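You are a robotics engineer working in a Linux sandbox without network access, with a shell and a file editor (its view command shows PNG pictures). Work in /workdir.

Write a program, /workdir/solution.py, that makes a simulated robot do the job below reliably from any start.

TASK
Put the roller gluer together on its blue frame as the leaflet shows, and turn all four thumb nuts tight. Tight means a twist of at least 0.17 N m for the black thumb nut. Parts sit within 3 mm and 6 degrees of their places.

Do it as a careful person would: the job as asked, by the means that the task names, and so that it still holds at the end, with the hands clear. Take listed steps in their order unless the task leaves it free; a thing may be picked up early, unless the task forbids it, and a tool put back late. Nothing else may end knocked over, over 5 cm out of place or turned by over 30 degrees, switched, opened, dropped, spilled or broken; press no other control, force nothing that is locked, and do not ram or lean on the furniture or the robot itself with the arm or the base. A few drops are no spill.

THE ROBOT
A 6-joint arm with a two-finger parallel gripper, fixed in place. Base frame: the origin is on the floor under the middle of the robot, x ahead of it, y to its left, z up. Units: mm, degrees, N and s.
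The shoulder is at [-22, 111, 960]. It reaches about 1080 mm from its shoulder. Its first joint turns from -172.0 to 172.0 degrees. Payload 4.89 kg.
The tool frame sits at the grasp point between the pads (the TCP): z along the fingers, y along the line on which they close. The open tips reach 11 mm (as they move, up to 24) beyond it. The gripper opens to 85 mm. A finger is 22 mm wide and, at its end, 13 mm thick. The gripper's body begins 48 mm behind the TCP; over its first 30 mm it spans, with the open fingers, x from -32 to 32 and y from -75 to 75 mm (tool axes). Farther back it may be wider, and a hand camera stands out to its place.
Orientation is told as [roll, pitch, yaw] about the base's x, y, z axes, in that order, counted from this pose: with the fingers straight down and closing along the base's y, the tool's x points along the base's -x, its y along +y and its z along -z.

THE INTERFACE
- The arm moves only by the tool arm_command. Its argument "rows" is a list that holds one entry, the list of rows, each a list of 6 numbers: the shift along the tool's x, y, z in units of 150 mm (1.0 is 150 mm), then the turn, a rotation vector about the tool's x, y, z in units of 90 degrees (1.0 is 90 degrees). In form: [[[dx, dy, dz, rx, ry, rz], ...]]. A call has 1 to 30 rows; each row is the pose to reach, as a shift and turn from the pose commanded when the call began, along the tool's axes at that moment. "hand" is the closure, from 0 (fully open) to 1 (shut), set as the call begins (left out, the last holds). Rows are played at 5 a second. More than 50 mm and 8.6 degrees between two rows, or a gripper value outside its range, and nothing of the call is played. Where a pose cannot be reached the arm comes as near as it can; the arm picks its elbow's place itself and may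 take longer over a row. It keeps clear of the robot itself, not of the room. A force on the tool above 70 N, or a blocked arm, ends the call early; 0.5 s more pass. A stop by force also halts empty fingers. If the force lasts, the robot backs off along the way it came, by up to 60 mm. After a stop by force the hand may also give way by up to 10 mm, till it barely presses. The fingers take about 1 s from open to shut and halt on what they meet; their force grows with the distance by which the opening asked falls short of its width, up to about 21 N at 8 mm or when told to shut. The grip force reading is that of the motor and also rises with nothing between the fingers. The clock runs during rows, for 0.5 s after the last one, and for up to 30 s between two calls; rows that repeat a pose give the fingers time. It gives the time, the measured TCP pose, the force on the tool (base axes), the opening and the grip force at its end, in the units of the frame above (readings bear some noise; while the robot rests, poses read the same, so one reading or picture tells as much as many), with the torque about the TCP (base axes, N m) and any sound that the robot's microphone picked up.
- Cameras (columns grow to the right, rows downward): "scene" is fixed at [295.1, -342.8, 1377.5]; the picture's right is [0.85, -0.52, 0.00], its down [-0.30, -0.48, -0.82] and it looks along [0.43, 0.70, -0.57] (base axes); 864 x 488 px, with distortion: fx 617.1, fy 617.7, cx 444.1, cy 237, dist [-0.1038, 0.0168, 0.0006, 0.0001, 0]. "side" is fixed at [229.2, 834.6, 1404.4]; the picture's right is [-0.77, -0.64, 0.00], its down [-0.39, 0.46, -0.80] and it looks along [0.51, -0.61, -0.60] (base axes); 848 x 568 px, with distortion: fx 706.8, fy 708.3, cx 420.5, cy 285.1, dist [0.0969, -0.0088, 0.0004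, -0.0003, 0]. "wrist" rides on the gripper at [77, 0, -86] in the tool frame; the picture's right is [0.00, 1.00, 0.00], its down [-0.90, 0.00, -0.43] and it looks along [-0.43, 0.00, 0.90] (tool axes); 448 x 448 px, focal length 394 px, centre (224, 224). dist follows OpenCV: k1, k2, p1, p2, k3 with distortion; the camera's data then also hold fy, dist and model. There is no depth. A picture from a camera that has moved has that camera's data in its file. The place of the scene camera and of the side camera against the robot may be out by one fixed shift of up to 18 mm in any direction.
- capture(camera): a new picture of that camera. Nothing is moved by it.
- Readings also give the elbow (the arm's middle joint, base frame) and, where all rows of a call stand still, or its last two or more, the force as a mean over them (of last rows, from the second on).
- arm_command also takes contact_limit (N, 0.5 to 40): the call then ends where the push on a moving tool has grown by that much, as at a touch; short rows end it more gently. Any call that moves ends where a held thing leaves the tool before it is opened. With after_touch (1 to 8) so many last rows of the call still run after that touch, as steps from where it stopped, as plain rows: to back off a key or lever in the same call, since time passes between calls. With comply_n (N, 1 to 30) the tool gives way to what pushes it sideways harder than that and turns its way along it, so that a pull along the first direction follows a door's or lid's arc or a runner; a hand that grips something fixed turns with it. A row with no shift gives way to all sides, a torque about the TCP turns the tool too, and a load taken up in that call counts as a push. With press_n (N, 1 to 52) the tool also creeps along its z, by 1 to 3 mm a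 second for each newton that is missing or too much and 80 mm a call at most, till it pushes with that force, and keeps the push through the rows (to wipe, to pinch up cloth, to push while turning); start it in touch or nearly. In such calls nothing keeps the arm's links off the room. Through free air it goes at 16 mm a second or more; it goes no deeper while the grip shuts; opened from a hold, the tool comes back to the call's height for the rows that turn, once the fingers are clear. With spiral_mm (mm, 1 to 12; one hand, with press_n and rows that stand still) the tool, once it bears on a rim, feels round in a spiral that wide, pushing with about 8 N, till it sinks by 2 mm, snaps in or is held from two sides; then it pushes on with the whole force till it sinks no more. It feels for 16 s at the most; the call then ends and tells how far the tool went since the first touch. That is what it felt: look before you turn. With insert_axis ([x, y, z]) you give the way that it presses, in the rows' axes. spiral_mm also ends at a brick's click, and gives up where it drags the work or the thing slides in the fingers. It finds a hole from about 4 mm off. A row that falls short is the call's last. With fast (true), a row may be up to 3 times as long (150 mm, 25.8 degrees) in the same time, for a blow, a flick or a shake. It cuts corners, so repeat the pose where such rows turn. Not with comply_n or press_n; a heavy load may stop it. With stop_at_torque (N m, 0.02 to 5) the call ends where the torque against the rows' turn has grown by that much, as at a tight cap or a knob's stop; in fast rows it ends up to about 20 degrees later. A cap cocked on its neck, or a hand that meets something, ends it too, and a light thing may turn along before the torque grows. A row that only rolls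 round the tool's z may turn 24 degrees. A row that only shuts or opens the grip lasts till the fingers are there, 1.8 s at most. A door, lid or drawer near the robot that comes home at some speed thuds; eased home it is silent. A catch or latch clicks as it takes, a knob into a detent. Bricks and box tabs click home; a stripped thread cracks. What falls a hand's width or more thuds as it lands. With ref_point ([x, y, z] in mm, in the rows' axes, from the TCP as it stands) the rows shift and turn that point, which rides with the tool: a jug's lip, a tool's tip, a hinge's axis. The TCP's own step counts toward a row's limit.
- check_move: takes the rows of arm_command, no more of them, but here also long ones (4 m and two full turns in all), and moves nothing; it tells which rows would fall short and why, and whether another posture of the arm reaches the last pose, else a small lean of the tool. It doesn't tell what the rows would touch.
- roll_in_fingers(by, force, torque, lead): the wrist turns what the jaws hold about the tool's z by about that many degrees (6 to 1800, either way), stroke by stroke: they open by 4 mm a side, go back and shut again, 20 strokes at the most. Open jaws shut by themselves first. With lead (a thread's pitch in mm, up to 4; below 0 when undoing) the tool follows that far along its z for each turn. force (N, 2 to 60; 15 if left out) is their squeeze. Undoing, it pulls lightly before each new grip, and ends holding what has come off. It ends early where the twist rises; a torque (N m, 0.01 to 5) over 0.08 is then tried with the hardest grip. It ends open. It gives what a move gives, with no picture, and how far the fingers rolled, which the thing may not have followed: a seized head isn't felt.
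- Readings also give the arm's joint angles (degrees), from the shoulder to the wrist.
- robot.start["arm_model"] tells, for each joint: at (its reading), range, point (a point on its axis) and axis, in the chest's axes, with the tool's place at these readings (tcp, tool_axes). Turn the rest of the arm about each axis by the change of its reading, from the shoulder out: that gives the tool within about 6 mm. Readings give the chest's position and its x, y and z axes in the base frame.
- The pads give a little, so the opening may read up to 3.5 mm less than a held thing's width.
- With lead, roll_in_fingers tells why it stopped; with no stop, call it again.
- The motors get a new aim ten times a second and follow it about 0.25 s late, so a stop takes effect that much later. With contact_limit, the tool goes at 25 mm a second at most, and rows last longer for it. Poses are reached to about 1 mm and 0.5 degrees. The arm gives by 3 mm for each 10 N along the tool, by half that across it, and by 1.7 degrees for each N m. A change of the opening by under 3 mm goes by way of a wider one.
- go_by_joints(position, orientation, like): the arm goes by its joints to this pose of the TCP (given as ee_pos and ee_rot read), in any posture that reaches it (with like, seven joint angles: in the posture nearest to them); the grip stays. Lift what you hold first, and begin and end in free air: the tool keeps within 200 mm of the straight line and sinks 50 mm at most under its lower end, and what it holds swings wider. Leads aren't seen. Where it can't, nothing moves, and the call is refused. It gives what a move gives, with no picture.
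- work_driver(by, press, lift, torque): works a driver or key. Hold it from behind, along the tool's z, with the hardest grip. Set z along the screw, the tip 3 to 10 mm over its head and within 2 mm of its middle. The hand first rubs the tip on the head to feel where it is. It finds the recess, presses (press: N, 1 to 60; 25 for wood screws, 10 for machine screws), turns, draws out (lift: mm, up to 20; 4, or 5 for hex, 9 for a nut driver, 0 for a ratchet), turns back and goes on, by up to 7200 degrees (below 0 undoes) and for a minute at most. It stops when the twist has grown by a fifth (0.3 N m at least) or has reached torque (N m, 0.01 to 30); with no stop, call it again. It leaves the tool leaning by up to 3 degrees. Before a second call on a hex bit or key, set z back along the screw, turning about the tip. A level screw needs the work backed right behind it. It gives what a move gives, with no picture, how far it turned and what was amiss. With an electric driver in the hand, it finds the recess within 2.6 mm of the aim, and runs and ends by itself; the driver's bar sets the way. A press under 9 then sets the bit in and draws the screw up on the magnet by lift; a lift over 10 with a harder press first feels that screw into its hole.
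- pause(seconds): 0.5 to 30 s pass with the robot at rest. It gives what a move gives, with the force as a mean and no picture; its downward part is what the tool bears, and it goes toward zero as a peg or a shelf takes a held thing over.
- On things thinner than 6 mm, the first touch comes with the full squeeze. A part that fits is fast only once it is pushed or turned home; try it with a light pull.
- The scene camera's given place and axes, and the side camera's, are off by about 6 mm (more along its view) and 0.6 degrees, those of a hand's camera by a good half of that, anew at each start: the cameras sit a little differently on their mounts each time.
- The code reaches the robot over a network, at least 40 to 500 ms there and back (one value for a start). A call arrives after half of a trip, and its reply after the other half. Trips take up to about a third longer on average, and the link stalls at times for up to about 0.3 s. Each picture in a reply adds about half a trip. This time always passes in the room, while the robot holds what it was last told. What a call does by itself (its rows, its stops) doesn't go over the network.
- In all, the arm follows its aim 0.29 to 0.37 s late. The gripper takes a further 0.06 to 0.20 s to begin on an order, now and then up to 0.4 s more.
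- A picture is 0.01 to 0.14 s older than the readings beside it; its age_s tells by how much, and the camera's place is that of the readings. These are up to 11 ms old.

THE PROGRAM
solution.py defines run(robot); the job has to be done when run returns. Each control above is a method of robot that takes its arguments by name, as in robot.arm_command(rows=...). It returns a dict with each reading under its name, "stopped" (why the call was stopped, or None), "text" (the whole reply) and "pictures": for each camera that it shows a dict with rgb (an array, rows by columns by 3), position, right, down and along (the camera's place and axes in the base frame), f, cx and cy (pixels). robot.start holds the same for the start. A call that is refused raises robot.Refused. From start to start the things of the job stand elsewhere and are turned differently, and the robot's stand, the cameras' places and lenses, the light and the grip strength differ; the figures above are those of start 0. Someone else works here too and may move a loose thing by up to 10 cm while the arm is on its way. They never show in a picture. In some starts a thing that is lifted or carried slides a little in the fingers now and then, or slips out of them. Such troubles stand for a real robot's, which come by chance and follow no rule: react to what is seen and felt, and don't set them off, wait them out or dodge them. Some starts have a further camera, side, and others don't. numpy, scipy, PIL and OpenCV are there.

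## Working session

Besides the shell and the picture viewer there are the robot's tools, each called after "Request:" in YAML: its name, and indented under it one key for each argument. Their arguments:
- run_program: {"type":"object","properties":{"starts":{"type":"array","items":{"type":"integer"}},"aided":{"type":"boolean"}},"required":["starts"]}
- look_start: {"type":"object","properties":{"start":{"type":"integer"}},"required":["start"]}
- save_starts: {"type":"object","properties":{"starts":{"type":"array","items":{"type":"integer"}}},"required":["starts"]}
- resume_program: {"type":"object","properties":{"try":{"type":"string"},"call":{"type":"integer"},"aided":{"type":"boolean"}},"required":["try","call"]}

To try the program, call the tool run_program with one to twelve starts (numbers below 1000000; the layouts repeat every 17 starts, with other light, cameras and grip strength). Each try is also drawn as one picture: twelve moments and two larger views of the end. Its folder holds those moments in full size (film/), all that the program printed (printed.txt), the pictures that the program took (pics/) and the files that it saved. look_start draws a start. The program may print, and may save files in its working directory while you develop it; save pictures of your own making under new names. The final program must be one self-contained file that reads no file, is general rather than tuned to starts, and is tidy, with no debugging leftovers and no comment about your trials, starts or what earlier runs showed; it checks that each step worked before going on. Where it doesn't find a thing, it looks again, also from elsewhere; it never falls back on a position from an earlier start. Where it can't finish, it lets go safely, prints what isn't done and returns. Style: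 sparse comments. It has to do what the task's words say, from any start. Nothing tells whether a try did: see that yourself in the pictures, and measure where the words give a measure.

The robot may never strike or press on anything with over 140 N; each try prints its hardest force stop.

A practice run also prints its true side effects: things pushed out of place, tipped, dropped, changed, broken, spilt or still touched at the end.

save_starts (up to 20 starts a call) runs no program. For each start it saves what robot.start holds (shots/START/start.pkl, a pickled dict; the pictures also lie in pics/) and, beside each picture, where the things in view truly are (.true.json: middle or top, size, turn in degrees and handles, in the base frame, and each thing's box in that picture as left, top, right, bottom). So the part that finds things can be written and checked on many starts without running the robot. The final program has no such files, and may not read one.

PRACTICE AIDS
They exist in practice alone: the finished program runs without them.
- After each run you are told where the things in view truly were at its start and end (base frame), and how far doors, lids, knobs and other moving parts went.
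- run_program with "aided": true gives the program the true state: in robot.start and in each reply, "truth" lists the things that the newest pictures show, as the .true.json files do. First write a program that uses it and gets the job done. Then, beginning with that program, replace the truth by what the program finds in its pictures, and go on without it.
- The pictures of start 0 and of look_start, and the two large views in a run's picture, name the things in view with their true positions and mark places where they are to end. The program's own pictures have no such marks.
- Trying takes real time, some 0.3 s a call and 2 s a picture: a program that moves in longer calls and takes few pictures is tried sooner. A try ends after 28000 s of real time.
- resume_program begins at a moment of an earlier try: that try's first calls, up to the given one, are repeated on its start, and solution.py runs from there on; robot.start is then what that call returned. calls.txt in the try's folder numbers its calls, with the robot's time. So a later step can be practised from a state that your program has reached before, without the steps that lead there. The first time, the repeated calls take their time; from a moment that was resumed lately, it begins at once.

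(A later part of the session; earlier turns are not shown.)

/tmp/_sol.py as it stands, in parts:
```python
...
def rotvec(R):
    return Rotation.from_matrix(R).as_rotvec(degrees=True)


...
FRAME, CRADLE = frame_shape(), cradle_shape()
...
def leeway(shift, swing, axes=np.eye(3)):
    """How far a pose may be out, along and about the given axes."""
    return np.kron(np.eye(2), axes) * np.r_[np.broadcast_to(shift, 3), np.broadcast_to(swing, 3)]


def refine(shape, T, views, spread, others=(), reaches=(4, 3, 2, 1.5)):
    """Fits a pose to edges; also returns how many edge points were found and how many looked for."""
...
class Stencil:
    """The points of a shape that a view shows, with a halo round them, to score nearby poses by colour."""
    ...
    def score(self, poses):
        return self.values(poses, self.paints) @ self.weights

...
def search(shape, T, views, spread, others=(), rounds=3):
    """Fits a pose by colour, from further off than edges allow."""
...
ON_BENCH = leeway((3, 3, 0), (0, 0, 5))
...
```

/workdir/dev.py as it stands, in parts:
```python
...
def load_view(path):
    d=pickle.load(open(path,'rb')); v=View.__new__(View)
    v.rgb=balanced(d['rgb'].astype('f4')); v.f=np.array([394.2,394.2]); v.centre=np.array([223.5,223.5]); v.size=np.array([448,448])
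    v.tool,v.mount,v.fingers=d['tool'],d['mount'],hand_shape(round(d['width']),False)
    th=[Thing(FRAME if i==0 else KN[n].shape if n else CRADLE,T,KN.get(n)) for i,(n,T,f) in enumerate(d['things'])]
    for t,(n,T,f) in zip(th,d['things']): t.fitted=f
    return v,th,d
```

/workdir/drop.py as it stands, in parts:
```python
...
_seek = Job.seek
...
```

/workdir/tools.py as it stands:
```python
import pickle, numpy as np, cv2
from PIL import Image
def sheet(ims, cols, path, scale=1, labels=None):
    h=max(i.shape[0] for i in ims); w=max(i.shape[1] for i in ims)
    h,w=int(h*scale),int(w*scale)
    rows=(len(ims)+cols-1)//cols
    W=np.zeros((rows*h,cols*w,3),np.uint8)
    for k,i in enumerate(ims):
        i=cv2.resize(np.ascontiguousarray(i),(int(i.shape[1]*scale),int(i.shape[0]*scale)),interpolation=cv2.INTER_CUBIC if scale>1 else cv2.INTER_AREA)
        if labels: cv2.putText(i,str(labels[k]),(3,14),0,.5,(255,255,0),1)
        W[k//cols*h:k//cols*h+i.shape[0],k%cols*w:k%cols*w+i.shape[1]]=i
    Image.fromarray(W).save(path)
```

```bash
cd /workdir && sed -n 290,560p src/g_job.py; cat hook.py drop.py
```

```text
        plan = self.space().pick(thing)
        if not plan:
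            self.uncover(thing, seen)
        elif self.take(thing, plan):
            self.lay_down()

    def draw_out(self, thing):
        """Draws a part into the open if the frame keeps the hand from a good grip on it, or if grips keep failing."""
        here, alone = self.site().pick(thing), Space(self.arm, self.bench, []).pick(thing)
        awkward = len(thing.shunned) > 2 or not here or alone and here.cost > alone.cost + 30
        pull = awkward and thing.kind.spin is not X and self.space(thing).drag(thing)
        if pull:
            self.drag(thing, *pull)
        return bool(pull)

    def drag(self, thing, start, way):
        arm = self.arm
        self.travel(raised(start, 14), 1)
        self.bench.lose(thing)
        arm.move(raised(start, -2), 2, contact_limit=2)
        stroke = arm.line(arm.tool, shifted(arm.tool, DRAG * way), 2.5)
        arm.play([arm.tool] * 3 + stroke, press_n=3, insert_axis=arm.downward)
        arm.move(raised(arm.tool, 20), 10)

    def uncover(self, thing, seen=()):
        """Draws a part out of its corner, or moves away one of the neighbours that keep the hand from it."""
        if self.draw_out(thing):
            return
        near = [other for other in self.bench.loose() if other not in (thing, *seen) and apart(thing, other) < 60]
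        near.sort(key=lambda other: (not self.space(other).pick(thing), apart(thing, other)))
        if not near:
            raise Unfinished(f"the {thing.kind.name} cannot be gripped")
        self.set_aside(near[0], (thing, *seen))

    def in_the_way(self, step, thing, plan):
        """A loose part that would hinder this step, or be hard to get at after it."""
        site = self.site()
        seat, after = site.seat(step, plan.H, plan.width), self.site(Thing(step.kind.shape, step.goal))
        points = apply(step.goal, step.kind.shape.skin)
        if seat:
            hand = hand_shape(round(plan.width + RELEASE)).skin
            points = np.vstack([points, apply(raised(seat.place, seat.above) @ plan.H, hand)])
        for other in self.bench.loose():
            near, far = norm((other.T - step.goal)[:2, 3]) < 190, norm(other.T[:2, 3] - self.arm.shoulder[:2]) > 950
            if other is not thing and other.moves < 3 and (near or far and site.pick(other)):
                if (lookup(grown(self.bench.heights([other], False), 4), points) - points[:, 2]).max() > -3:
                    return other
                later = after.pick(other)
                if not later or later.cost > 15 and (now := site.pick(other)) and later.cost > now.cost + 10:
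                    return other
        return None

    def fetch(self, step):
        if self.bench.doubtful or not self.bench.loose(step.kind):
            self.seek(step)
        if not self.bench.loose(step.kind):
            raise Unfinished(f"no {step.kind.name} was found")
        for thing in self.bench.loose(step.kind):
            if self.accept(step, thing):
                return None
            if step.kind is NUT and seated(step, shifted(thing.T, -2.5 * Z), 4.5):
                return self.tighten(step, thing)
        space, site = self.space(), self.site()
        plans = [(plan, thing) for thing in self.bench.loose(step.kind)
                 if not self.bench.pinned(thing) and (plan := space.pick(thing, step, site))]
        if not plans:
            return self.uncover(self.bench.loose(step.kind)[0])
        plan, thing = min(plans, key=lambda option: option[0].cost)
        if other := self.in_the_way(step, thing, plan):
            return self.set_aside(other)
        plan = self.take(thing, plan, step, site)
        if plan and not plan.direct:
            self.lay_down()

    # -- putting parts in

    def sight_held(self, view):
        """Measures how the part lies between the fingers, assuming no more slip than the picture calls for."""
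        kind, axes = self.held.kind, view.tool[:3, :3]
        T, others = view.tool @ self.hold, self.bench.others(self.held)
        seen = Sighting(kind, T, [view], leeway((2, 0.3, 2), (0.3, 2, 0.3), axes), others)
        if not seen.sound or seen.merit < 1.85:
            spread = leeway((5, 0.3, 5), (0.3, 10, 0.3), axes)
            rival = Sighting(kind, search(kind.shape, T, [view], spread, others, 4)[0], [view], spread, others)
            seen = max(seen, rival, key=lambda s: s.merit)
        if not seen.plausible:
            return False
        if math.radians(gap(seen.T, T)[1]) * kind.shape.radius < 1.4:
            seen = Sighting(kind, pose(seen.T[:3, 3], T[:3, :3]), [view], leeway((2, 0.5, 2), 0, axes), others)
            still = Sighting(kind, T, [view], leeway((1, 1, 0), 0), others)
            if gap(still.T, T)[0] < 1 and still.edges + still.colour > seen.edges + seen.colour - 0.16:
                seen = still
        self.hold = inv(view.tool) @ seen.T
        return True

    def insert(self, step):
        arm, shift, failures = self.arm, None, 0
        for _ in range(7):
            seat = self.space().seat(step, inv(self.hold), self.grip_width + 1)
            if not seat or failures > 2:
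                break
            hover = raised(seat.place, step.entry + HOVER) @ inv(self.hold)
            if shift is not None and max(gap(hover, arm.tool)) < 4:
                if self.lower(step, shifted(seat.place, shift), seat.above):
                    return self.let_go(step, seat)
                failures += 1
            self.travel(hover)
            view = self.look()
            F = refine(FRAME, np.eye(4), [view], leeway((0.5, 0.5, 0), 0), self.bench.things[1:], (2, 1.5))[0]
            shift = np.clip(F[:3, 3], -1, 1) if self.sight_held(view) else None
        self.lay_down()

    def lower(self, step, place, above):
        """Lowers the part from just over the frame until it is home, feeling for the way in where it catches."""
        arm, T = self.arm, place @ inv(self.hold)
        outward = X if place[0, 3] > 0 else -X

        def height():
            return (arm.tool - T)[2, 3]

        def descend(start, limit, drift=0.0):
            end = shifted(start, ((T - start)[2, 3] + (above or -2.5)) * Z + drift * outward)
            arm.play([start] * 2 + arm.line(start, end, 5), contact_limit=limit)
            self.check()
            return height() < above + 2.2

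        # Bearings are kept outward in their guides, clear of the rollers' shoulders.
        drift = 0.7 * (step.kind in (LOWER, MIDDLE, TOP))
        if descend(raised(T, step.entry + HOVER / 2), 5, drift) and step.kind is not NUT:
            return True
        if step.kind is NUT:
            return self.start_thread(step)
        if height() > step.entry - 2.5:
            arm.feel(5, 2.5)
            self.check()
            if height() > step.entry - 1.5:
                return False
            if descend(arm.tool, 7, drift):
                return True
        line = arm.tool
        for size, way in itertools.product((1.1, 2.0), (outward, -outward, Y, -Y)):
            if descend(shifted(line, size * way + ((arm.tool - line)[2, 3] + 1.5) * Z), 8):
                return True
        return height() < above + 3.2

    def start_thread(self, step):
        """Turns the held nut onto its stud; True if it then resists a light pull."""
        arm = self.arm
        arm.play([arm.tool] * 2, press_n=4)
        tool, room = inv(step.goal) @ arm.tool, np.clip(160 - arm.roll(arm.tool), 16, 180)
        arm.play([step.goal @ flat(0, 0, 0, -degrees) @ tool for degrees in np.arange(8, room, 8)], press_n=4)
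        self.check()
        before = arm.tool
        arm.move(raised(before, 5), 2.5, contact_limit=6)
        self.check()
        return (arm.tool - before)[2, 3] < 2.5

    def let_go(self, step, seat):
        thing = self.release(self.grip_width + 1 + RELEASE)
        if step.kind is NUT:
            thing.T = raised(seat.place, step.entry)
            self.tighten(step, thing)
        else:
            thing.T = seat.place
            self.inspect(step, thing)

    def tighten(self, step, nut):
        arm = self.arm
        self.travel(arm.rolled(apply(step.goal, (0, 0, (nut.T - step.goal)[2, 3] + 21)), -Z, 0), 36)
        stops = [arm.twist(1200), arm.twist(900)]
        while sum(stops) < 2 and len(stops) < 5:
            stops.append(arm.twist(600))
        nut.T, nut.tight = step.goal, sum(stops) == 2
        self.inspect(step, nut)

    def inspect(self, step, thing):
        """Looks whether the part has stayed in its place, from a second side if need be."""
        arm, others = self.arm, self.bench.others(thing)
        points, space = apply(thing.T, thing.shape.skin[::5]), self.space()
        options = [arm.within_reach(shifted(arm.tool, 65 * Z + arm.tool[:3, :2] @ aside))
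                   for aside in itertools.product((0, -30), (0, 50, -50))]
        options = [raised(T, max(space.overlap(space.easy, T, hand_shape(60).skin) + 12, 0)) for T in options]
        best = min(options, key=lambda T: gap(T, arm.tool)[0] / 400 - arm.would_show(T, points, others))
        self.travel(best, max(arm.width, 60))
        views, expected = [self.look()], thing.T
        if self.bench.follow(thing, views, free=True):
            ray = unit(thing.T[:3, 3] - views[0].eye)
            thing.T = shifted(thing.T, ray * np.clip((step.goal - thing.T)[:3, 3] @ ray, -2, 2))
            if self.accept(step, thing):
                return
        views, thing.T = views + [self.second_view(thing, views[0])], expected
        if self.bench.follow(thing, views, free=True):
            self.accept(step, thing)
        else:
            self.bench.lose(thing)

    def accept(self, step, thing):
        if seated(step, thing.T, 3.0 if thing.tight else 2.2) and (thing.tight or step.kind is not NUT):
            thing.T, thing.fitted = step.goal, True
            self.done.append(step)
        return thing.fitted

    # -- the whole

    def recover(self):
        """Notes the loss of the held part, and puts it down on bare bench if the fingers have caught it askew."""
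        arm, thing = self.arm, self.held
        arm.note(self.robot.pause(seconds=1))
        if thing and arm.width < 0.7:
            thing.T, self.held = arm.tool @ self.hold, None
            self.bench.lose(thing)
        elif thing and abs(arm.width - self.grip_width) > 2.5:
            opening = max(self.grip_width, arm.width) + 12
            self.grip_width, self.hold = arm.width, shifted(self.hold, thing.shape.radius * Z)
            self.touch_down(thing.shape.radius)
            self.bench.lose(self.release(opening))
        arm.move(arm.within_reach(raised(arm.tool, 25)), 8)

    def work(self):
        upset = False
        for number, step in enumerate(STEPS):
            for _ in range(30):
                if len(self.done) > number:
                    break
                try:
                    if upset:
                        self.recover()
                    elif self.held:
                        self.insert(step)
                    else:
                        self.fetch(step)
                    upset = False
                except (Upset, self.robot.Refused):
                    upset = True
            if len(self.done) <= number:
                raise Unfinished(f"the {step.kind.name} would not go in")

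    def withdraw(self):
        """Puts down whatever is still held, and takes the hand up and clear."""
        arm, troubles = self.arm, (Unfinished, Upset, self.robot.Refused)
        with contextlib.suppress(*troubles):
            if self.held:
                self.lay_down()
        with contextlib.suppress(*troubles):
            if self.held:
                arm.move(raised(arm.tool, -200), 5, contact_limit=3)
                self.release(self.grip_width + 12)
            arm.move(arm.within_reach(raised(arm.tool, max(260 - arm.tool[2, 3], 0))), 20)


def run(robot):
    job = Job(robot)
    try:
        job.survey()
        job.work()
        print("The gluer is together, and its four thumb nuts are tight.")
    except Exception as why:
        print(f"Stopped: {str(why) or type(why).__name__}.")
        print("Not fitted:", ", ".join(step.kind.name for step in STEPS[len(job.done):]))
    job.withdraw()
# development hook: logging, overlays, state for resume
import pickle, os, time
from PIL import Image
np.set_printoptions(suppress=True, precision=2, linewidth=200)
RESUME = None; LIMIT = [3600]
LOG = open('log.txt', 'w')
TRUTH = [None]; CALLS = [0]; T0 = time.time(); NV = [0]
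def log(*a):
    print(f'[{CALLS[0]} {time.time()-T0:.0f}s]', *a, file=LOG, flush=True)
class Spy:
    def __init__(s, r): s._r = r; s.start = r.start; s.Refused = r.Refused
    def __getattr__(s, k):
        f = getattr(s._r, k)
        def g(**kw):
            CALLS[0] += 1
            if time.time() - T0 > LIMIT[0]: LIMIT[0] = 1e9; raise Unfinished('DEV TIME LIMIT')
            r = f(**kw)
            if r.get('truth'): TRUTH[0] = r['truth']
            if k not in ('capture', 'pause') and (r.get('stopped') and 'as was asked' not in r['stopped'] or k != 'arm_command' or 'spiral_mm' in kw or 'reach' in r['text'] or 'sound' in r['text'].lower() or 'heard' in r['text'].lower()):
                log('  ', k, {a: b for a, b in kw.items() if a != 'rows'}, '->', ' | '.join(l for l in r['text'].split('\n') if not l.startswith(('clock','ee_','joint','elbow','chest','contact_f','ft_','grip_w','grasp_f')))[:500])
            return r
        return g
def brief(v):
    if isinstance(v, Thing): return f'<{v.kind.name} {v.T[:3,3].round(1)}>'
    if isinstance(v, Step): return f'<step {v.kind.name} {v.goal[:3,3]}>'
    if isinstance(v, Plan): return f'<plan c{v.cost:.0f} w{v.width:.0f}/{v.opening:.0f} G{v.G[:3,3].round(0)} t{tilt(v.G):.0f}{"" if v.direct else " ASIDE"}>'
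    if isinstance(v, Seat): return f'<seat c{v.cost:.0f} up{v.above:.1f}>'
    if isinstance(v, (bool, np.bool_, int, float, str)) or v is None: return str(v)
    return '.'
def trace(cls, name):
    f = getattr(cls, name)
    def g(self, *a, **k):
        log(name, *map(brief, a))
        try: r = f(self, *a, **k)
        except Exception as e:
            log('  !!', name, type(e).__name__, e); raise
        if r is not None: log('  =', name, brief(r))
        return r
    setattr(cls, name, g)
for n in 'take close_in lay_down set_aside uncover insert lower recover start_thread tighten seek drag confirm second_view withdraw'.split():
    if hasattr(Job, n): trace(Job, n)
trace(Bench, 'lose')
_look = Arm.look
def look(self):
    v = _look(self); NV[0] += 1; v.n = NV[0]; v.call = CALLS[0]
    return v
Arm.look = look
def overlay(view, shape, T, name):
    K = 2; im = cv2.resize(np.clip(view.rgb, 0, 255).astype('u1'), None, fx=K, fy=K, interpolation=cv2.INTER_CUBIC)
    p = apply(T, shape.seen_edges(apply(inv(T), view.eye))[0]); p = p[view.shows(p)]
    for u in (view.project(p) + .5) * K - .5: cv2.circle(im, (int(round(u[0])), int(round(u[1]))), 0, (255, 0, 255), -1)
    Image.fromarray(im).save(name, quality=92)
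LAST = []
_S = Sighting.__init__
def S(self, *a, **k):
    _S(self, *a, **k); LAST.append(self)
Sighting.__init__ = S
def q(): return ' '.join(f'({s.colour:.2f} {s.edges:.2f} {s.ground:.2f} sh{s.share:.1f})' for s in LAST)
def dump(job): return dict(things=[(t.kind and t.kind.name, t.T, t.fitted) for t in job.bench.things], held=job.held and job.bench.things.index(job.held), hold=job.hold)
JOB = [None]
def keep(view, what, **k):
    pickle.dump(dict(rgb=view.rgb.astype('f2'), tool=view.tool, mount=view.mount, width=JOB[0].arm.width, what=what, truth=TRUTH[0], **dump(JOB[0]), **k), open(f'v{view.n:03d}_{what}.pkl', 'wb'))
_vo = Job.view_of
def view_of(self, *a, **k):
    v = _vo(self, *a, **k); keep(v, 'seek'); log('   view', v.n, np.array(a[0]).round(), 'missing', [k.name for k in self.bench.missing()]); return v
Job.view_of = view_of
_stock = Bench.stock
def stock(self, views, tumbled=False):
    old = list(self.things); _stock(self, views, tumbled); new = [t for t in self.things if t not in old]
    if len(old) > 2 and new: log('   found', tumbled, *[brief(t) + f' up{t.T[2,:3].round(2)}' for t in new])
Bench.stock = stock
_accept = Job.accept
def accept(self, step, thing):
    T = thing.T; r = _accept(self, step, thing)
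    if r or gap(T, step.goal)[0] < 30: log('ACCEPT' if r else 'REJECT', len(self.done), step.kind.name, (T - step.goal)[:3, 3])
    return r
Job.accept = accept
_follow = Bench.follow
def follow(self, thing, views, *a, **k):
    LAST.clear(); T = thing.T
    if len(views) == 1: keep(views[0], 'follow', index=self.things.index(thing))
    r = _follow(self, thing, views, *a, **k)
    log('   follow', [v.n for v in views], thing.kind.name, r, q(), 'd', (thing.T - T)[:3, 3], rotvec(thing.T[:3, :3] @ T[:3, :3].T).round(1))
    overlay(views[-1], thing.shape, thing.T, f'o{views[-1].n:03d}.jpg')
    return r
Bench.follow = follow
_held = Job.sight_held
def held(self, view):
    LAST.clear(); H = self.hold; keep(view, 'held'); r = _held(self, view)
    F, a, b = refine(FRAME, np.eye(4), [view], leeway((1, 1, .1), .05), self.bench.things[1:])
    log('   held', view.n, r, q(), 'd', (self.hold - H)[:3, 3], rotvec(self.hold[:3, :3] @ H[:3, :3].T).round(1), 'w', self.arm.width, 'frame', F[:3, 3], a, b)
    overlay(view, self.held.shape, view.tool @ self.hold, f'o{view.n:03d}.jpg')
    return r
Job.sight_held = held
_play = Arm.play
def play(self, poses, **k):
    r = _play(self, poses, **k); T = poses[-1]
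    if 'contact_limit' in k or 'press_n' in k or not r: log('      play', r, 'to', T[:3, 3], 'err', (self.tool - T)[:3, 3], f'{gap(self.tool, T)[1]:.2f} f', self.force.round(1))
    return r
Arm.play = play
PROBE = False
_lower = Job.lower
def lower(self, step, place, above):
    r = _lower(self, step, place, above); arm = self.arm
    log('      at', (arm.tool @ self.hold - place)[:3, 3], 'shift', (place - step.goal)[:3, 3])
    if r and PROBE and step.kind is not NUT:
        A = arm.tool; B = raised(A, 2); out = []
        for d in ((1.5, 0, 0), (-1.5, 0, 0), (0, 1.5, 0), (0, -1.5, 0)):
            arm.play([raised(B, 1.5), shifted(B, d), shifted(B, d)]); arm.note(self.robot.pause(seconds=.5))
            out.append(f'{(arm.tool @ self.hold - place)[:2, 3]} f{arm.force[:2].round(1)}')
        log('      probe', *out); arm.play([raised(B, 2), A, A], contact_limit=5)
    return r
Job.lower = lower
def save_state(job):
    a = job.arm
    pickle.dump(dict(dump(job), bare=job.bench.bare, covered=job.bench.covered, foreign=job.bench.foreign, done=len(job.done), grip_width=job.grip_width,
                     arm=(a.origin, a.mount, a.offsets, a.shoulder), nv=NV[0]), open(f'state{CALLS[0]:04d}.pkl', 'wb'))
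def load_state(job, path):
    d = pickle.load(open(path, 'rb')); K = {k.name: k for k in KINDS}; b, a = job.bench, job.arm
    for n, T, fitted in d['things'][1:]:
        b.things.append(Thing(K[n].shape if n else CRADLE, T, K.get(n))); b.things[-1].fitted = fitted
    b.bare, b.covered, b.foreign, job.done, job.grip_width, job.hold = d['bare'], d['covered'], d['foreign'], STEPS[:d['done']], d['grip_width'], d['hold']
    job.held = b.things[d['held']] if d['held'] else None
    a.origin, a.mount, a.offsets, a.shoulder = d['arm']; NV[0] = d['nv']; CALLS[0] = int(path[-8:-4])
for n in ('fetch', 'insert'):
    def wrap(f):
        def g(self, *a):
            save_state(self); return f(self, *a)
        return g
    setattr(Job, n, wrap(getattr(Job, n)))
_survey = Job.survey
def survey(self):
    JOB[0] = self
    if RESUME:
        load_state(self, RESUME); self.arm.note(self.robot.pause(seconds=.5)); self.arm.look(); return
    _survey(self); pickle.dump(self.robot.start.get('truth'), open('truth0.pkl', 'wb')); log('survey', len(self.bench.things), 'missing', [k.name for k in self.bench.missing()], 'mount', self.arm.mount[:3, 3], 'origin', inv(self.arm.origin)[:3, 3])
Job.survey = survey
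_run = run
def run(robot):
    r = Spy(robot)
    if RESUME: r.start = dict(pickle.load(open('/workdir/shots/0/start.pkl', 'rb')), **robot.start)
    try: _run(r)
    except Exception:
        import traceback; log(traceback.format_exc()); raise
    log('END done', len(JOB[0].done)); import resource; print('done', len(JOB[0].done), 'calls', CALLS[0], f'{time.time()-T0:.0f}s', 'MB', resource.getrusage(resource.RUSAGE_SELF).ru_maxrss // 1024, 'cpu', round(time.process_time()))
_work = Job.work
def work(self):
    try: _work(self)
    except Unfinished: raise
    except Exception:
        import traceback; log(traceback.format_exc()); raise
Job.work = work
# development only: lets go of parts on the way, to exercise the recovery
LIMIT[0] = 5400
RNG = [None]; DROPS = collections.Counter(); CARRY = [False]
CHANCE = {NUT: .6, BUFFER: .6, BRIDGE: .3, PAN: .3, FEED: .4, BAR: .4}
_ins = Job.insert
def insert(self, step):
    if RNG[0] is None: RNG[0] = np.random.default_rng(int(abs(self.arm.mount[:3, 3]).sum() * 1e4))
    CARRY[0] = not DROPS[len(self.done)] and RNG[0].random() < CHANCE.get(step.kind, .3)
    DROPS[len(self.done)] += 1
    return _ins(self, step)
Job.insert = insert
_play2 = Arm.play
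def play(self, poses, **k):
    if CARRY[0] and JOB[0].held and not k and len(poses) > 7 and norm((poses[-1] - poses[0])[:2, 3]) > 20:
        CARRY[0] = False; n = int(RNG[0].integers(1, len(poses) - 4))
        if not _play2(self, poses[:n]): return False
        log('DROP', JOB[0].held.kind.name, (self.tool @ JOB[0].hold)[:3, 3])
        _play2(self, poses[n:n + 2], hand=closure(self.width + 14)); _play2(self, [raised(self.tool, 10)] * 4); _play2(self, [self.tool] * 2, hand=1.0)
        return False
    return _play2(self, poses, **k)
Arm.play = play
def truths(job, kind):
    return [(apply(job.arm.origin, t['centre']).round().tolist() if 'centre' in t else t) for t in TRUTH[0] or [] if t['name'] == kind.name]
_seek = Job.seek
def seek(self, step):
    _seek(self, step); log('   truth', truths(self, step.kind), 'known', [t.T[:3, 3].round().tolist() for t in self.bench.loose(step.kind)])
Job.seek = seek
```

```bash
cd /workdir && cat src/d_vision.py
```

```text
# ---------------------------------------------------------------- seeing

GIVEN_MOUNT = pose((76.8, 0, -86.13), turn((-19.98, -19.98, 88.39), 1))
BENCH_GREEN = np.array([100.0, 121.0, 96.0])
# Each paint's weight, its mean redness, yellowness and brightness, and the lower triangle of its scatter.
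PALETTE = [
    ("bench", 11.27, (-5.5, 3.8, 59.3), (0.5, 0.0, 0.5, -0.2, 0.0, 0.8)),
    ("bench", 0.73, (-5.0, 3.7, 55.2), (1.1, 0.1, 0.8, 0.0, -0.1, 1.7)),
    ("blue", 0.98, (-5.2, -7.9, 52.9), (2.3, 2.0, 1.7, -0.3, -0.1, 2.4)),
    ("blue", 3.02, (-4.4, -7.3, 58.4), (2.4, 2.7, 1.5, 1.1, 0.3, 2.6)),
    ("wood", 2.32, (10.8, 15.5, 60.7), (1.7, 1.1, 1.4, -0.4, 0.1, 2.0)),
    ("wood", 0.68, (9.6, 15.6, 54.3), (3.1, 2.2, 1.5, 0.7, 0.1, 2.0)),
    ("pale", 0.02, (-1.5, 3.3, 56.2), (2.0, 0.1, 1.7, 0.5, 0.0, 1.7)),
    ("pale", 0.72, (1.1, 3.9, 60.0), (1.6, 1.3, 1.6, 0.2, -0.2, 2.7)),
    ("pale", 0.47, (1.3, 4.0, 64.9), (1.4, 1.2, 1.9, -0.1, 0.2, 1.5)),
    ("pale", 0.28, (-0.8, -0.2, 65.9), (1.5, 1.3, 1.9, 0.6, 0.0, 1.3)),
    ("black", 0.2, (1.0, 2.9, 48.7), (2.0, 1.4, 2.0, 0.1, 0.5, 2.0)),
    ("black", 0.8, (1.6, 2.6, 55.2), (1.2, 0.5, 1.2, 1.0, 0.4, 3.0)),
    ("brass", 0.6, (10.8, 27.5, 58.0), (2.5, 2.0, 2.1, -1.2, 0.3, 2.7)),
    ("brass", 0.24, (4.5, 21.6, 52.5), (3.0, 1.1, 4.3, 0.8, -0.3, 1.8)),
    ("brass", 0.16, (0.7, 8.7, 64.5), (2.6, 5.8, 5.0, -0.7, -0.3, 1.7)),
    ("yellow", 0.28, (8.9, 32.0, 57.3), (2.3, 1.5, 2.9, -1.0, 1.1, 2.5)),
    ("yellow", 0.72, (4.9, 27.1, 63.4), (3.1, 3.7, 2.8, -0.5, 0.0, 1.1)),
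    ("orange", 1.0, (22.7, 24.6, 58.0), (5.1, 5.3, 3.0, -0.9, 0.1, 3.4)),
    ("red", 1.0, (33.7, 19.3, 57.3), (6.7, 3.4, 1.1, -0.3, -1.1, 3.7)),
    ("green", 1.0, (-18.5, 10.6, 57.0), (2.6, -0.7, 1.1, 0.2, 0.1, 2.3)),
    ("purple", 1.0, (10.4, -10.0, 59.9), (1.8, -1.3, 1.5, -0.1, 1.0, 2.4)),
]
PAINTS = list(dict.fromkeys(paint for paint, *_ in PALETTE))


def sample(image, uv, how=cv2.INTER_LINEAR):
    flat_uv = uv.reshape(len(uv), -1, 2).astype(np.float32)
    found = cv2.remap(image, flat_uv[..., 0], flat_uv[..., 1], how, borderMode=cv2.BORDER_REPLICATE)
    return found.reshape(uv.shape[:-1] + image.shape[2:])


def balanced(rgb):
    """The picture with its colours scaled so that the bench, where it does not shine, has its usual green."""
    for _ in range(3):
        pixels = rgb[::3, ::3].reshape(-1, 3)
        r, g, b = np.log(pixels + 2).T
        greenish = (g - r > 0.04) & (g - b > 0.02) & (g - r < 0.45)
        if greenish.sum() > 100:
            rgb = rgb * (BENCH_GREEN / np.median(pixels[greenish & (g - r >= np.median((g - r)[greenish]))], 0))
    return rgb.astype(np.float32)


def features(rgb):
    r, g, b = np.moveaxis(np.clip(rgb, 0, 255), -1, 0)
    total = r + g + b + 60
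    return np.array([100 * (r - g) / total, 100 * ((r + g) / 2 - b) / total, 10 * np.log(total)])


def sheen(colour):
    """How the bench's colour strays from the usual one across the picture, as a smooth surface."""
    small = colour[:, 4::8, 4::8] - features(BENCH_GREEN)[:, None, None]
    v, u = np.meshgrid(*(np.linspace(-1, 1, n) for n in small.shape[1:]), indexing="ij")
    terms = np.array([(u ** i * v ** j).ravel() for i in range(5) for j in range(5 - i)]).T
    stray = small.reshape(3, -1).T
    fit = np.zeros_like(stray)
    for scale in (1.5, 1.2, 1.0, 0.8, 0.8):
        weight = np.exp(-(((stray - fit) / (scale, 0.8 * scale, 1.5 * scale)) ** 2).sum(1) / 2)[:, None]
        normal = terms.T @ (weight * terms) + 3 * np.eye(terms.shape[1])
        fit = terms @ np.linalg.solve(normal, terms.T @ (weight * stray))
    fit = np.clip(fit, (-2, -2, -3), (3.6, 2, 3)).T.reshape(small.shape).astype(np.float32)
    return np.array([cv2.resize(plane, colour.shape[:0:-1]) for plane in fit])


class View:
    """A picture and its camera. A hand camera's view follows later changes to its mount."""

    def __init__(self, picture, origin, mount=None, width=85.0):
        self.f = np.array([picture["f"], picture.get("fy", picture["f"])])
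        self.centre = np.array([picture["cx"], picture["cy"]]) - 0.5
        rgb = picture["rgb"]
        if "dist" in picture:
            K = np.array([[self.f[0], 0, self.centre[0]], [0, self.f[1], self.centre[1]], [0, 0, 1]])
            rgb = cv2.undistort(rgb, K, np.array(picture["dist"], float))
        self.rgb = balanced(cv2.GaussianBlur(rgb.astype(np.float32), (0, 0), 0.6))
        self.size = np.array(rgb.shape[1::-1])
        axes = np.column_stack([picture[k] for k in ("right", "down", "along")])
        self.tool = origin @ pose(picture["position"], Rotation.from_matrix(axes).as_matrix()) @ inv(GIVEN_MOUNT)
        self.mount = GIVEN_MOUNT if mount is None else mount
        self.fingers = None if mount is None else hand_shape(round(width), False)

    @property
    def T(self):
        return self.tool @ self.mount

    @property
    def eye(self):
        return self.T[:3, 3]

    def likeness(self):
        """For each paint and pixel, from 0 to 1, how well the paint could explain the pixel."""
        colour = features(self.rgb)
        colour, matt = colour.reshape(3, -1), (colour - sheen(colour)).reshape(3, -1)
        density = np.zeros((len(PAINTS), colour.shape[1]), np.float32)
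        for paint, weight, mean, lower in PALETTE:
            L = np.zeros((3, 3), np.float32)
            L[np.tril_indices(3)] = lower
            z = np.linalg.inv(L) @ ((matt if paint == "bench" else colour) - np.float32(mean)[:, None])
            density[PAINTS.index(paint)] += weight * (1 + (z * z).sum(0) / 6) ** -4.5 / L.diagonal().prod()
        return (density / (0.8 * density + 0.2 * density.sum(0) + 1e-6)).reshape(-1, *self.rgb.shape[:2])

    def project(self, p):
        q = apply(inv(self.T), p)
        return q[..., :2] / np.maximum(q[..., 2:], 1) * self.f + self.centre

    def rays(self, uv):
        d = np.concatenate([(uv - self.centre) / self.f, np.ones_like(uv[..., :1])], -1) @ self.T[:3, :3].T
        return d / np.linalg.norm(d, axis=-1, keepdims=True)

    def at_height(self, uv, z):
        d = self.rays(np.asarray(uv, float))
        return self.eye + d * (z - self.eye[2]) / np.minimum(d[..., 2:], -0.05)

    def shows(self, p, others=(), border=3):
        uv = self.project(p)
        shown = ((uv > border) & (uv < self.size - 1 - border)).all(1)
        if not shown.any():
            return shown
        eye, middle = self.eye, p[shown].mean(0)
        way, spread = unit(middle - eye), np.linalg.norm(p[shown] - middle, axis=1).max()
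        for thing in [Thing(self.fingers, self.tool), *others] if self.fingers else others:
            to = thing.T[:3, 3] - eye
            if to @ to - (to @ way) ** 2 < (thing.shape.radius + spread) ** 2 and shown.any():
                shown[shown] = ~thing.hides(eye, p[shown])
        return shown

    def nearest_edges(self, uv, n, reach):
        """For each pixel, the way along n to the likeliest edge within reach, and that edge's contrast."""
        step = 0.25 if reach < 3 else 0.5
        half = round(0.75 / step + 0.1)
        s = np.arange(-reach - 1, reach + 1.01, step)
        line, along = uv[:, None] + s[:, None] * n[:, None], (n[:, ::-1] * [1, -1])[:, None]
        profile = sum(sample(self.rgb, line + k * along, cv2.INTER_CUBIC) for k in (-1, 0, 1)) / 3
        g, s = np.linalg.norm(profile[:, 2 * half:] - profile[:, :-2 * half], axis=2), s[half:-half]
        a, b, c = g[:, :-2], g[:, 1:-1], g[:, 2:]
        peaks = b * (b >= a) * (b >= c)
        i, j = np.arange(len(g)), (np.minimum(peaks, 40) ** 0.5 * np.exp(-(s[1:-1] / reach) ** 2)).argmax(1)
        a, b, c = a[i, j], b[i, j], c[i, j]
        return s[j + 1] + step * np.clip(0.5 * (a - c) / np.minimum(a - 2 * b + c, -1e-6), -1, 1), peaks[i, j]


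class Edges:
    """How far a shape's edges lie from those in a view, and how that changes with its pose and the camera's."""

    def __init__(self, view, shape, T, reach, others=()):
        p, t, _ = shape.seen_edges(apply(inv(T), view.eye))
        p, t = apply(T, p), t @ T[:3, :3].T
        uv = view.project(p)
        along = view.project(p + t) - uv
        length = np.linalg.norm(along, axis=1)
        keep = view.shows(p, others) & (length > 0.35 * view.f[0] / norm(T[:3, 3] - view.eye))
        p, uv, n = p[keep], uv[keep], (along[keep] / length[keep, None])[:, ::-1] * [1, -1]
        self.count = len(p)
        self.off, contrast = view.nearest_edges(uv, n, reach) if len(p) else np.zeros((2, 0))
        self.weight = np.clip(contrast / 30, 0, 1) ** 2 * (contrast > 7)
        self.found = int(((contrast > 9) & (np.abs(self.off) < 1.2)).sum())
        q = apply(inv(view.T), p)
        g = np.column_stack([n, -(n * q[:, :2]).sum(1) / q[:, 2]]) * view.f[0] / q[:, 2:]
        outer = g @ view.T[:3, :3].T
        self.by_pose = np.column_stack([outer, np.radians(np.cross(p - T[:3, 3], outer))])
        self.by_camera = -np.column_stack([g, np.radians(np.cross(q, g))])


def solve(J, off, weight, scale, prior, drift):
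    """A robust least-squares step; prior is the information that pulls the earlier drift back."""
    step = np.zeros(J.shape[1])
    for _ in range(5):
        w = weight / (1 + ((off - J @ step) / scale) ** 2)
        step = np.linalg.solve(J.T @ (J * w[:, None]) + prior, J.T @ (w * off) - prior @ drift)
    return step


def leeway(shift, swing, axes=np.eye(3)):
    """How far a pose may be out, along and about the given axes."""
    return np.kron(np.eye(2), axes) * np.r_[np.broadcast_to(shift, 3), np.broadcast_to(swing, 3)]


def refine(shape, T, views, spread, others=(), reaches=(4, 3, 2, 1.5)):
    """Fits a pose to edges; also returns how many edge points were found and how many looked for."""
    prior, drift = np.linalg.inv(spread @ spread.T + 1e-4 * np.eye(6)), np.zeros(6)
    for reach in reaches:
        seen = [Edges(view, shape, T, reach, others) for view in views]
        J, off, weight = map(np.concatenate, zip(*((e.by_pose, e.off, e.weight) for e in seen)))
        step = solve(J, off, weight, max(0.4, reach / 4), prior, drift)
        T, drift = nudged(T, step), drift + step
    return T, sum(e.found for e in seen), sum(e.count for e in seen)


def calibrate(mount, F, views, reaches):
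    """Corrects the camera's mount from views of the frame; returns the frame's pose and the share of edges found."""
    prior = np.diag(np.array([9, 9, 9, 0.01, 0.01, 9, 5, 5, 5, 1, 1, 1]) ** -2.0)
    for reach in reaches:
        seen = [Edges(view, FRAME, F, reach) for view in views]
        J, K, off, weight = map(np.concatenate, zip(*((e.by_pose, e.by_camera, e.off, e.weight) for e in seen)))
        step = solve(np.hstack([J, K]), off, weight, max(0.4, reach / 4), prior, np.zeros(12))
        F = nudged(F, step[:6])
        mount[:] = mount @ pose(step[6:9], turn(step[9:], 1))
    return F, sum(e.found for e in seen) / max(sum(e.count for e in seen), 1)


class Stencil:
    """The points of a shape that a view shows, with a halo round them, to score nearby poses by colour."""

    def __init__(self, view, shape, T, others=(), cells=26):
        self.view = view
        uv = np.clip(view.project(apply(T, shape.corners)), -100, view.size + 100)
        pitch = max(1.0, math.sqrt(np.prod(np.ptp(uv, axis=0))) / cells)
        halo = max(4.5, 1.5 * pitch)
        axes = [np.arange(a - halo, b + halo, pitch) for a, b in zip(uv.min(0), uv.max(0))]
        o, d = apply(inv(T), view.eye), view.rays(np.stack(np.meshgrid(*axes), -1)) @ T[:3, :3]
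        depth, solid = shape.cast(o, d)
        away, nearest = ndimage.distance_transform_edt(~np.isfinite(depth), return_indices=True)
        depth, solid = depth[tuple(nearest)], solid[tuple(nearest)]
        keep = ((away == 0) | (away * pitch >= 2) & (away * pitch <= halo)) & np.isfinite(depth)
        points, inside, solid = o + d[keep] * depth[keep, None], away[keep] == 0, solid[keep]
        shown = view.shows(apply(T, points), others, border=1)
        self.share = (shown & inside).sum() / max(inside.sum(), 1)
        self.points, self.inside = points[shown], inside[shown]
        self.paints = np.array([PAINTS.index(s.paint) for s in shape.solids])[solid[shown]]
        self.weights = np.where(self.inside, 1 / max(self.inside.sum(), 1), -1 / max((~self.inside).sum(), 1))

    def values(self, poses, paints):
        view, M = self.view, (inv(self.view.T) @ poses).astype(np.float32)
        x, y, z = (M[:, :3, :3] @ self.points.T.astype(np.float32) + M[:, :3, 3:]).transpose(1, 0, 2)
        u, v = (np.clip((w / z * float(view.f[i]) + float(view.centre[i] + 0.5)).astype(int), 0, view.size[i] - 1)
                for i, w in enumerate((x, y)))
        return view.likeness.take((paints * view.size[1] + v) * view.size[0] + u)

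    def score(self, poses):
        return self.values(poses, self.paints) @ self.weights

    def ground(self, T, others):
        """For each point of the halo, whether it shows the bench or a known thing."""
        halo = apply(T, self.points[~self.inside])
        known = ~self.view.shows(self.view.eye + 3 * (halo - self.view.eye), others, border=0)
        return known | (self.values(T[None], 0)[0, ~self.inside] > 0.3)


def scattered(T, d):
    poses = np.tile(T, (len(d), 1, 1))
    poses[:, :3, :3] = Rotation.from_rotvec(d[:, 3:], degrees=True).as_matrix() @ T[:3, :3]
    poses[:, :3, 3] += d[:, :3]
    return poses


def colour_score(stencils, poses):
    return sum(s.share * s.score(poses) for s in stencils) / max(sum(s.share for s in stencils), 0.3)


def search(shape, T, views, spread, others=(), rounds=3):
    """Fits a pose by colour, from further off than edges allow."""
    rng = np.random.default_rng(0)
    for _ in range(rounds):
        stencils = [Stencil(view, shape, T, others) for view in views]
        mean, width = np.zeros(spread.shape[1]), 1.0
        for _ in range(3):
            d = mean + width * rng.normal(size=(90, len(mean)))
            d[0] = mean
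            scores = colour_score(stencils, scattered(T, d @ spread.T))
            best = d[np.argsort(-scores)[:10]]
            mean, width = best.mean(0), best.std(0) + 0.15 * width
        T, spread = nudged(T, spread @ mean), 0.5 * spread
    return T, scores.max()


def scan(shape, view, poses, reach, others=()):
    """Slides each pose about by up to reach, and returns them with their scores, best first."""
    steps = np.linspace(-reach, reach, 9)
    d = np.array([(x, y, 0, 0, 0, 0) for x in steps for y in steps])
    found = []
    for T in poses:
        moved = scattered(T, d)
        scores = colour_score([Stencil(view, shape, T, others, cells=20)], moved)
        found.append((scores.max(), moved[scores.argmax()]))
    return sorted(found, key=lambda item: -item[0])


def blobs(view, paint, radius, height):
    """Places at this height where the view shows a patch of the paint of about this radius, each with its contrast."""
    small = [cv2.resize(view.likeness[PAINTS.index(p)], None, fx=0.25, fy=0.25, interpolation=cv2.INTER_AREA)
             for p in (paint, "bench", "blue", "wood")]
    r = 0.25 * radius * view.f[0] / norm(view.at_height(view.centre, height) - view.eye)
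    response = cv2.GaussianBlur(small[0], (0, 0), 0.6 * r) - cv2.GaussianBlur(small[0], (0, 0), 1.5 * r)
    response *= 0.2 + cv2.GaussianBlur(np.minimum(sum(small[1:]), 1), (0, 0), 1.5 * r)
    v, u = np.nonzero((response == ndimage.maximum_filter(response, 2 * round(r / 2) + 3)) & (response > 0.06))
    return list(zip(response[v, u], view.at_height(np.column_stack([u, v]) * 4 + 1.5, height)))
```

```bash
cd /workdir && cat dev.py t12.py t35.py dr.py; ls; ls -d */ | head -50
```

```text
# dev helpers: `from dev import *` gives the whole program plus drawing tools
import build, ld, pickle, time, json, glob
from tools import sheet
open('/tmp/_sol.py','w').write(build.source())
exec(compile(build.source(),'/tmp/_sol.py','exec'))
np.set_printoptions(suppress=True,precision=2,linewidth=200)
def draw(view,things,K=2,col=(255,0,255),im=None,crop=None):
    if im is None: im=cv2.resize(np.clip(view.rgb,0,255).astype('u1'),None,fx=K,fy=K,interpolation=cv2.INTER_CUBIC)
    for th in things:
        p=apply(th.T,th.shape.seen_edges(apply(inv(th.T),view.eye))[0])
        p=p[apply(inv(view.T),p)[:,2]>5]
        for u in (view.project(p)+.5)*K-.5:
            if abs(u).max()<5000: cv2.circle(im,(int(round(u[0])),int(round(u[1]))),1 if K>2 else 0,col,-1)
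    if crop is not None:
        c=((view.project(crop[0])+.5)*K).astype(int); h=int(crop[1]*K); im=np.pad(im,((h,h),(h,h),(0,0))); c=np.clip(c,0,im.shape[0]-2*h); im=im[c[1]:c[1]+2*h,c[0]:c[0]+2*h]
    return im
KN={k.name:k for k in KINDS}
def load_view(path):
    d=pickle.load(open(path,'rb')); v=View.__new__(View)
    v.rgb=balanced(d['rgb'].astype('f4')); v.f=np.array([394.2,394.2]); v.centre=np.array([223.5,223.5]); v.size=np.array([448,448])
    v.tool,v.mount,v.fingers=d['tool'],d['mount'],hand_shape(round(d['width']),False)
    th=[Thing(FRAME if i==0 else KN[n].shape if n else CRADLE,T,KN.get(n)) for i,(n,T,f) in enumerate(d['things'])]
    for t,(n,T,f) in zip(th,d['things']): t.fitted=f
    return v,th,d
from dev import *
import sys
def world(run,state=None):
    n=int(run.split('start')[1]); st=ld.start(n if os.path.exists(f'shots/{n}') else n%17)
    class Fake: start=st
    job=Job(Fake); fs=sorted(glob.glob(f'runs/{run}/state*.pkl')); f=fs[0] if state is None else [x for x in fs if int(x[-8:-4])<=state][-1]
    d=pickle.load(open(f,'rb')); b,a=job.bench,job.arm
    for nm,T,fitted in d['things'][1:]:
        b.things.append(Thing(KN[nm].shape if nm else CRADLE,T,KN.get(nm))); b.things[-1].fitted=fitted
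    b.bare,b.covered,b.foreign,job.done,job.grip_width,job.hold=d['bare'],d['covered'],d['foreign'],STEPS[:d['done']],d['grip_width'],d['hold']
    job.held=b.things[d['held']] if d['held'] else None
    a.origin,a.mount,a.offsets,a.shoulder=d['arm']; return job
import os
if __name__=='__main__':
    job=world('021_start46'); a=job.arm; pan=job.bench.loose(PAN)[0]; sp=job.space(); p=sp.pick(pan,STEPS[0],job.site()); T=pan.T@p.G
    T=raised(T,9); print(T, a.shoulder, a.slack(T), sp.arm_overlap(T))
    B=a.bones(T)
    for q in B: print(q, FRAME.distance(q[None])[0].round(1))
    print(json.dumps(job.robot.start['arm_model'])[:1500])
from t12 import *
from PIL import Image
run=sys.argv[1]; job=world(run,9999); B=job.bench; k=KN[sys.argv[2]]; P=np.array(eval(sys.argv[3]),float); ims=[]
for n in eval(sys.argv[4]):
    v,th,d=load_view(f'runs/{run}/v{n:03d}_seek.pkl'); B.things=th
    bl=sorted(blobs(v,k.paint,k.radius,k.resting(np.eye(3),0,0)[2,3]),key=lambda b:norm(b[1]-P))
    print(n,'within',B.within(P),'blobs',[(round(float(c),2),p.round()) for c,p in bl[:3]])
    if bl and norm(bl[0][1]-P)<40:
        g=B.guesses(k,bl[0][1],v,th,True); s=B.identify(k,g,[v],True)
        print('   ',B.floors(k,bl[0][1],v),round(g[0][0],2),f'{s.colour:.2f} {s.edges:.2f} {s.ground:.2f} sh{s.share:.2f}',s.T[:3,3].round(1),possible(k,s.T,th))
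        ims.append(draw(v,[Thing(k.shape,s.T)],K=2,crop=(P,110)))
    else: ims.append(draw(v,[],K=2,crop=(P,110)))
Image.fromarray(np.hstack(ims)).save('m_d.png')
# dr.py RUNGLOB : drops, where the part was found, calls until the step was done
import sys,glob,re
short=lambda s: re.sub(r' +',' ',re.sub(r'(brass|white|red|orange|green|silver|yellow|cream|purple|black|rubber|thumb|glue|guide) ','',s)).replace('[ ','[').replace(' ]',']')
rnd=lambda s: re.sub(r'-?\d+\.\d*',lambda m:str(round(float(m[0]))),s)
for d in sorted(sum((glob.glob('runs/'+a) for a in sys.argv[1:]),[])):
    cur=None; out=[]
    for l in open(d+'/log.txt'):
        m=re.match(r'\[(\d+) (\d+)s\]\s*(.*)',l)
        if not m: continue
        c,s=int(m[1]),short(m[3]); w=s.split()[0]
        if w=='DROP' or 'left the tool' in s:
            if cur: out.append(cur+' ..')
            cur=f'#{c} '+(rnd(s[5:]) if w=='DROP' else 'SLIP'); c0=c; n=0
        elif cur and w=='found':
            n+=1
            if n<3: cur+=' > '+rnd(re.search(r'\[.*?\]',s)[0])+'^'+re.search(r'up\[(.*?)\]',s)[1].split()[2]
        elif cur and w in('drag','lay_down'): cur+=' '+w[0].upper()
        elif cur and w=='ACCEPT': out.append(cur+f' ok{c-c0}'); cur=None
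        elif cur and w=='END': out.append(cur+' FAIL'); cur=None
    print(d[5:],' | '.join(out))
__pycache__
a.log
b.log
ba0.py
blue0.py
build.py
cache
cal.pkl
dev.py
dr.py
drop.py
dry_fail.png
e1.py
ed.py
exp1.py
exp2.py
exp3.py
exp4.py
exp5.py
fit2.py
fit3.py
fit4.py
fit5.py
fit6.py
fitdim.py
fits.pkl
flip_a.pkl
flip_b.pkl
framefit.pkl
framefit2.pkl
geo0.py
hook.py
labels.pkl
labels2.pkl
ld.py
lg.sh
lib0.py
m1.py
m2.py
m_a.png
m_b.png
m_c.png
m_d.png
pal.py
pal2.py
palette.txt
pics
res.py
runs
shots
sl.py
sm.py
solution.py
src
src_028
src_before_tidy
start0
sv.py
sv2.py
t1.py
t10.py
t11.py
t12.py
t13.py
t14.py
t15.py
t16.py
t17.py
t18.py
t19.py
t2.py
t20.py
t21.py
t22.py
t23.log
t23.py
t24.py
t25.py
t26.py
t27.py
t28.py
t29.py
t3.py
t30.py
t31.py
t32.py
t33.py
t34.py
t35.py
t36.py
t4.py
t5.py
t6.py
t7.py
t8.py
t9.py
tools.py
vw.py
x.py
__pycache__/
cache/
pics/
runs/
shots/
src/
src_028/
src_before_tidy/
start0/
```

```bash
cd /workdir && cat > t37.py <<'EOF'
# cradle re-fit on saved views: share of edges at the old pose, at a re-fitted pose, and the shift
from t12 import *
for run in sys.argv[1:]:
    for f in sorted(glob.glob(f'runs/{run}/v*_seek.pkl'))[::int(os.environ.get('EVERY',1))]:
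        v,th,d=load_view(f); cr=[t for t in th if t.shape is CRADLE][0]; others=[t for t in th if t is not cr]
        t0=time.time()
        st=Stencil(v,CRADLE,cr.T,others)
        if st.share<0.3: continue
        _,found,count=refine(CRADLE,cr.T,[v],leeway((.3,.3,0),(0,0,.2)),others,(1.5,))
        T,sc=search(CRADLE,cr.T,[v],leeway((8,8,0),(0,0,5)),others)
        T,more,c2=refine(CRADLE,T,[v],ON_BENCH,others,(8,6,4,3,2,1.5))
        print(f[5:-9],f'sh{st.share:.2f} col {st.score(cr.T[None])[0]:.2f}->{sc:.2f} {found}/{count}={found/max(count,1):.2f} -> {more/max(c2,1):.2f}',(T-cr.T)[:2,3].round(1),rotvec(T[:3,:3]@cr.T[:3,:3].T)[2].round(1),f'{time.time()-t0:.1f}s')
EOF
export OMP_NUM_THREADS=1; python t37.py 030_start202 030_start203 | cut -c1-120 | awk 'NR%2==1' | head -60; cat runs/030_start202/printed.txt | tail -8
```

```text
030_start202/v018 sh0.49 col 0.96->0.97 240/246=0.98 -> 0.99 [-0.5  0.2] 0.1 0.3s
030_start202/v025 sh0.61 col 0.94->0.98 222/236=0.94 -> 0.94 [-0.1 -0. ] 0.1 0.2s
030_start202/v041 sh0.30 col 0.99->0.99 141/143=0.99 -> 1.00 [1.  0.7] -0.1 0.2s
030_start202/v051 sh0.96 col 0.56->0.86 110/344=0.32 -> 0.89 [-3.9 10. ] 0.1 0.3s
030_start202/v055 sh0.42 col 0.51->0.94 46/264=0.17 -> 0.97 [-3.5  9.6] 0.1 0.2s
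030_start202/v058 sh0.77 col 0.74->0.93 96/262=0.37 -> 0.91 [-3.6  9.8] 0.0 0.2s
030_start202/v062 sh0.44 col 0.34->0.99 26/152=0.17 -> 0.97 [-3.3 10.2] 0.2 0.2s
030_start202/v065 sh0.79 col 0.76->0.89 107/314=0.34 -> 0.97 [-3.5  9.5] 0.1 0.2s
030_start202/v068 sh1.00 col 0.53->0.90 85/376=0.23 -> 0.99 [-3.7  9.7] 0.1 0.2s
030_start203/v022 sh0.98 col 0.87->0.92 362/374=0.97 -> 0.98 [-0.2  0.1] 0.0 0.2s
030_start203/v051 sh1.00 col 0.89->0.91 365/381=0.96 -> 0.96 [-0.1  0.1] 0.0 0.3s
030_start203/v053 sh1.00 col 0.83->0.87 176/355=0.50 -> 0.97 [-2.1 -1.1] -1.4 0.2s
030_start203/v055 sh1.00 col 0.80->0.87 182/353=0.52 -> 0.97 [-1.4 -1.4] -1.1 0.3s
Stopped: no green press roller was found.
Not fitted: green press roller, red top bearing, red top bearing, silver bridge plate, yellow rubber buffer, yellow rubber buffer, black thumb nut, black thumb nut, cream feed plate, purple guide bar, black thumb nut, black thumb nut
done 6 calls 255 929s MB 382 cpu 165
```

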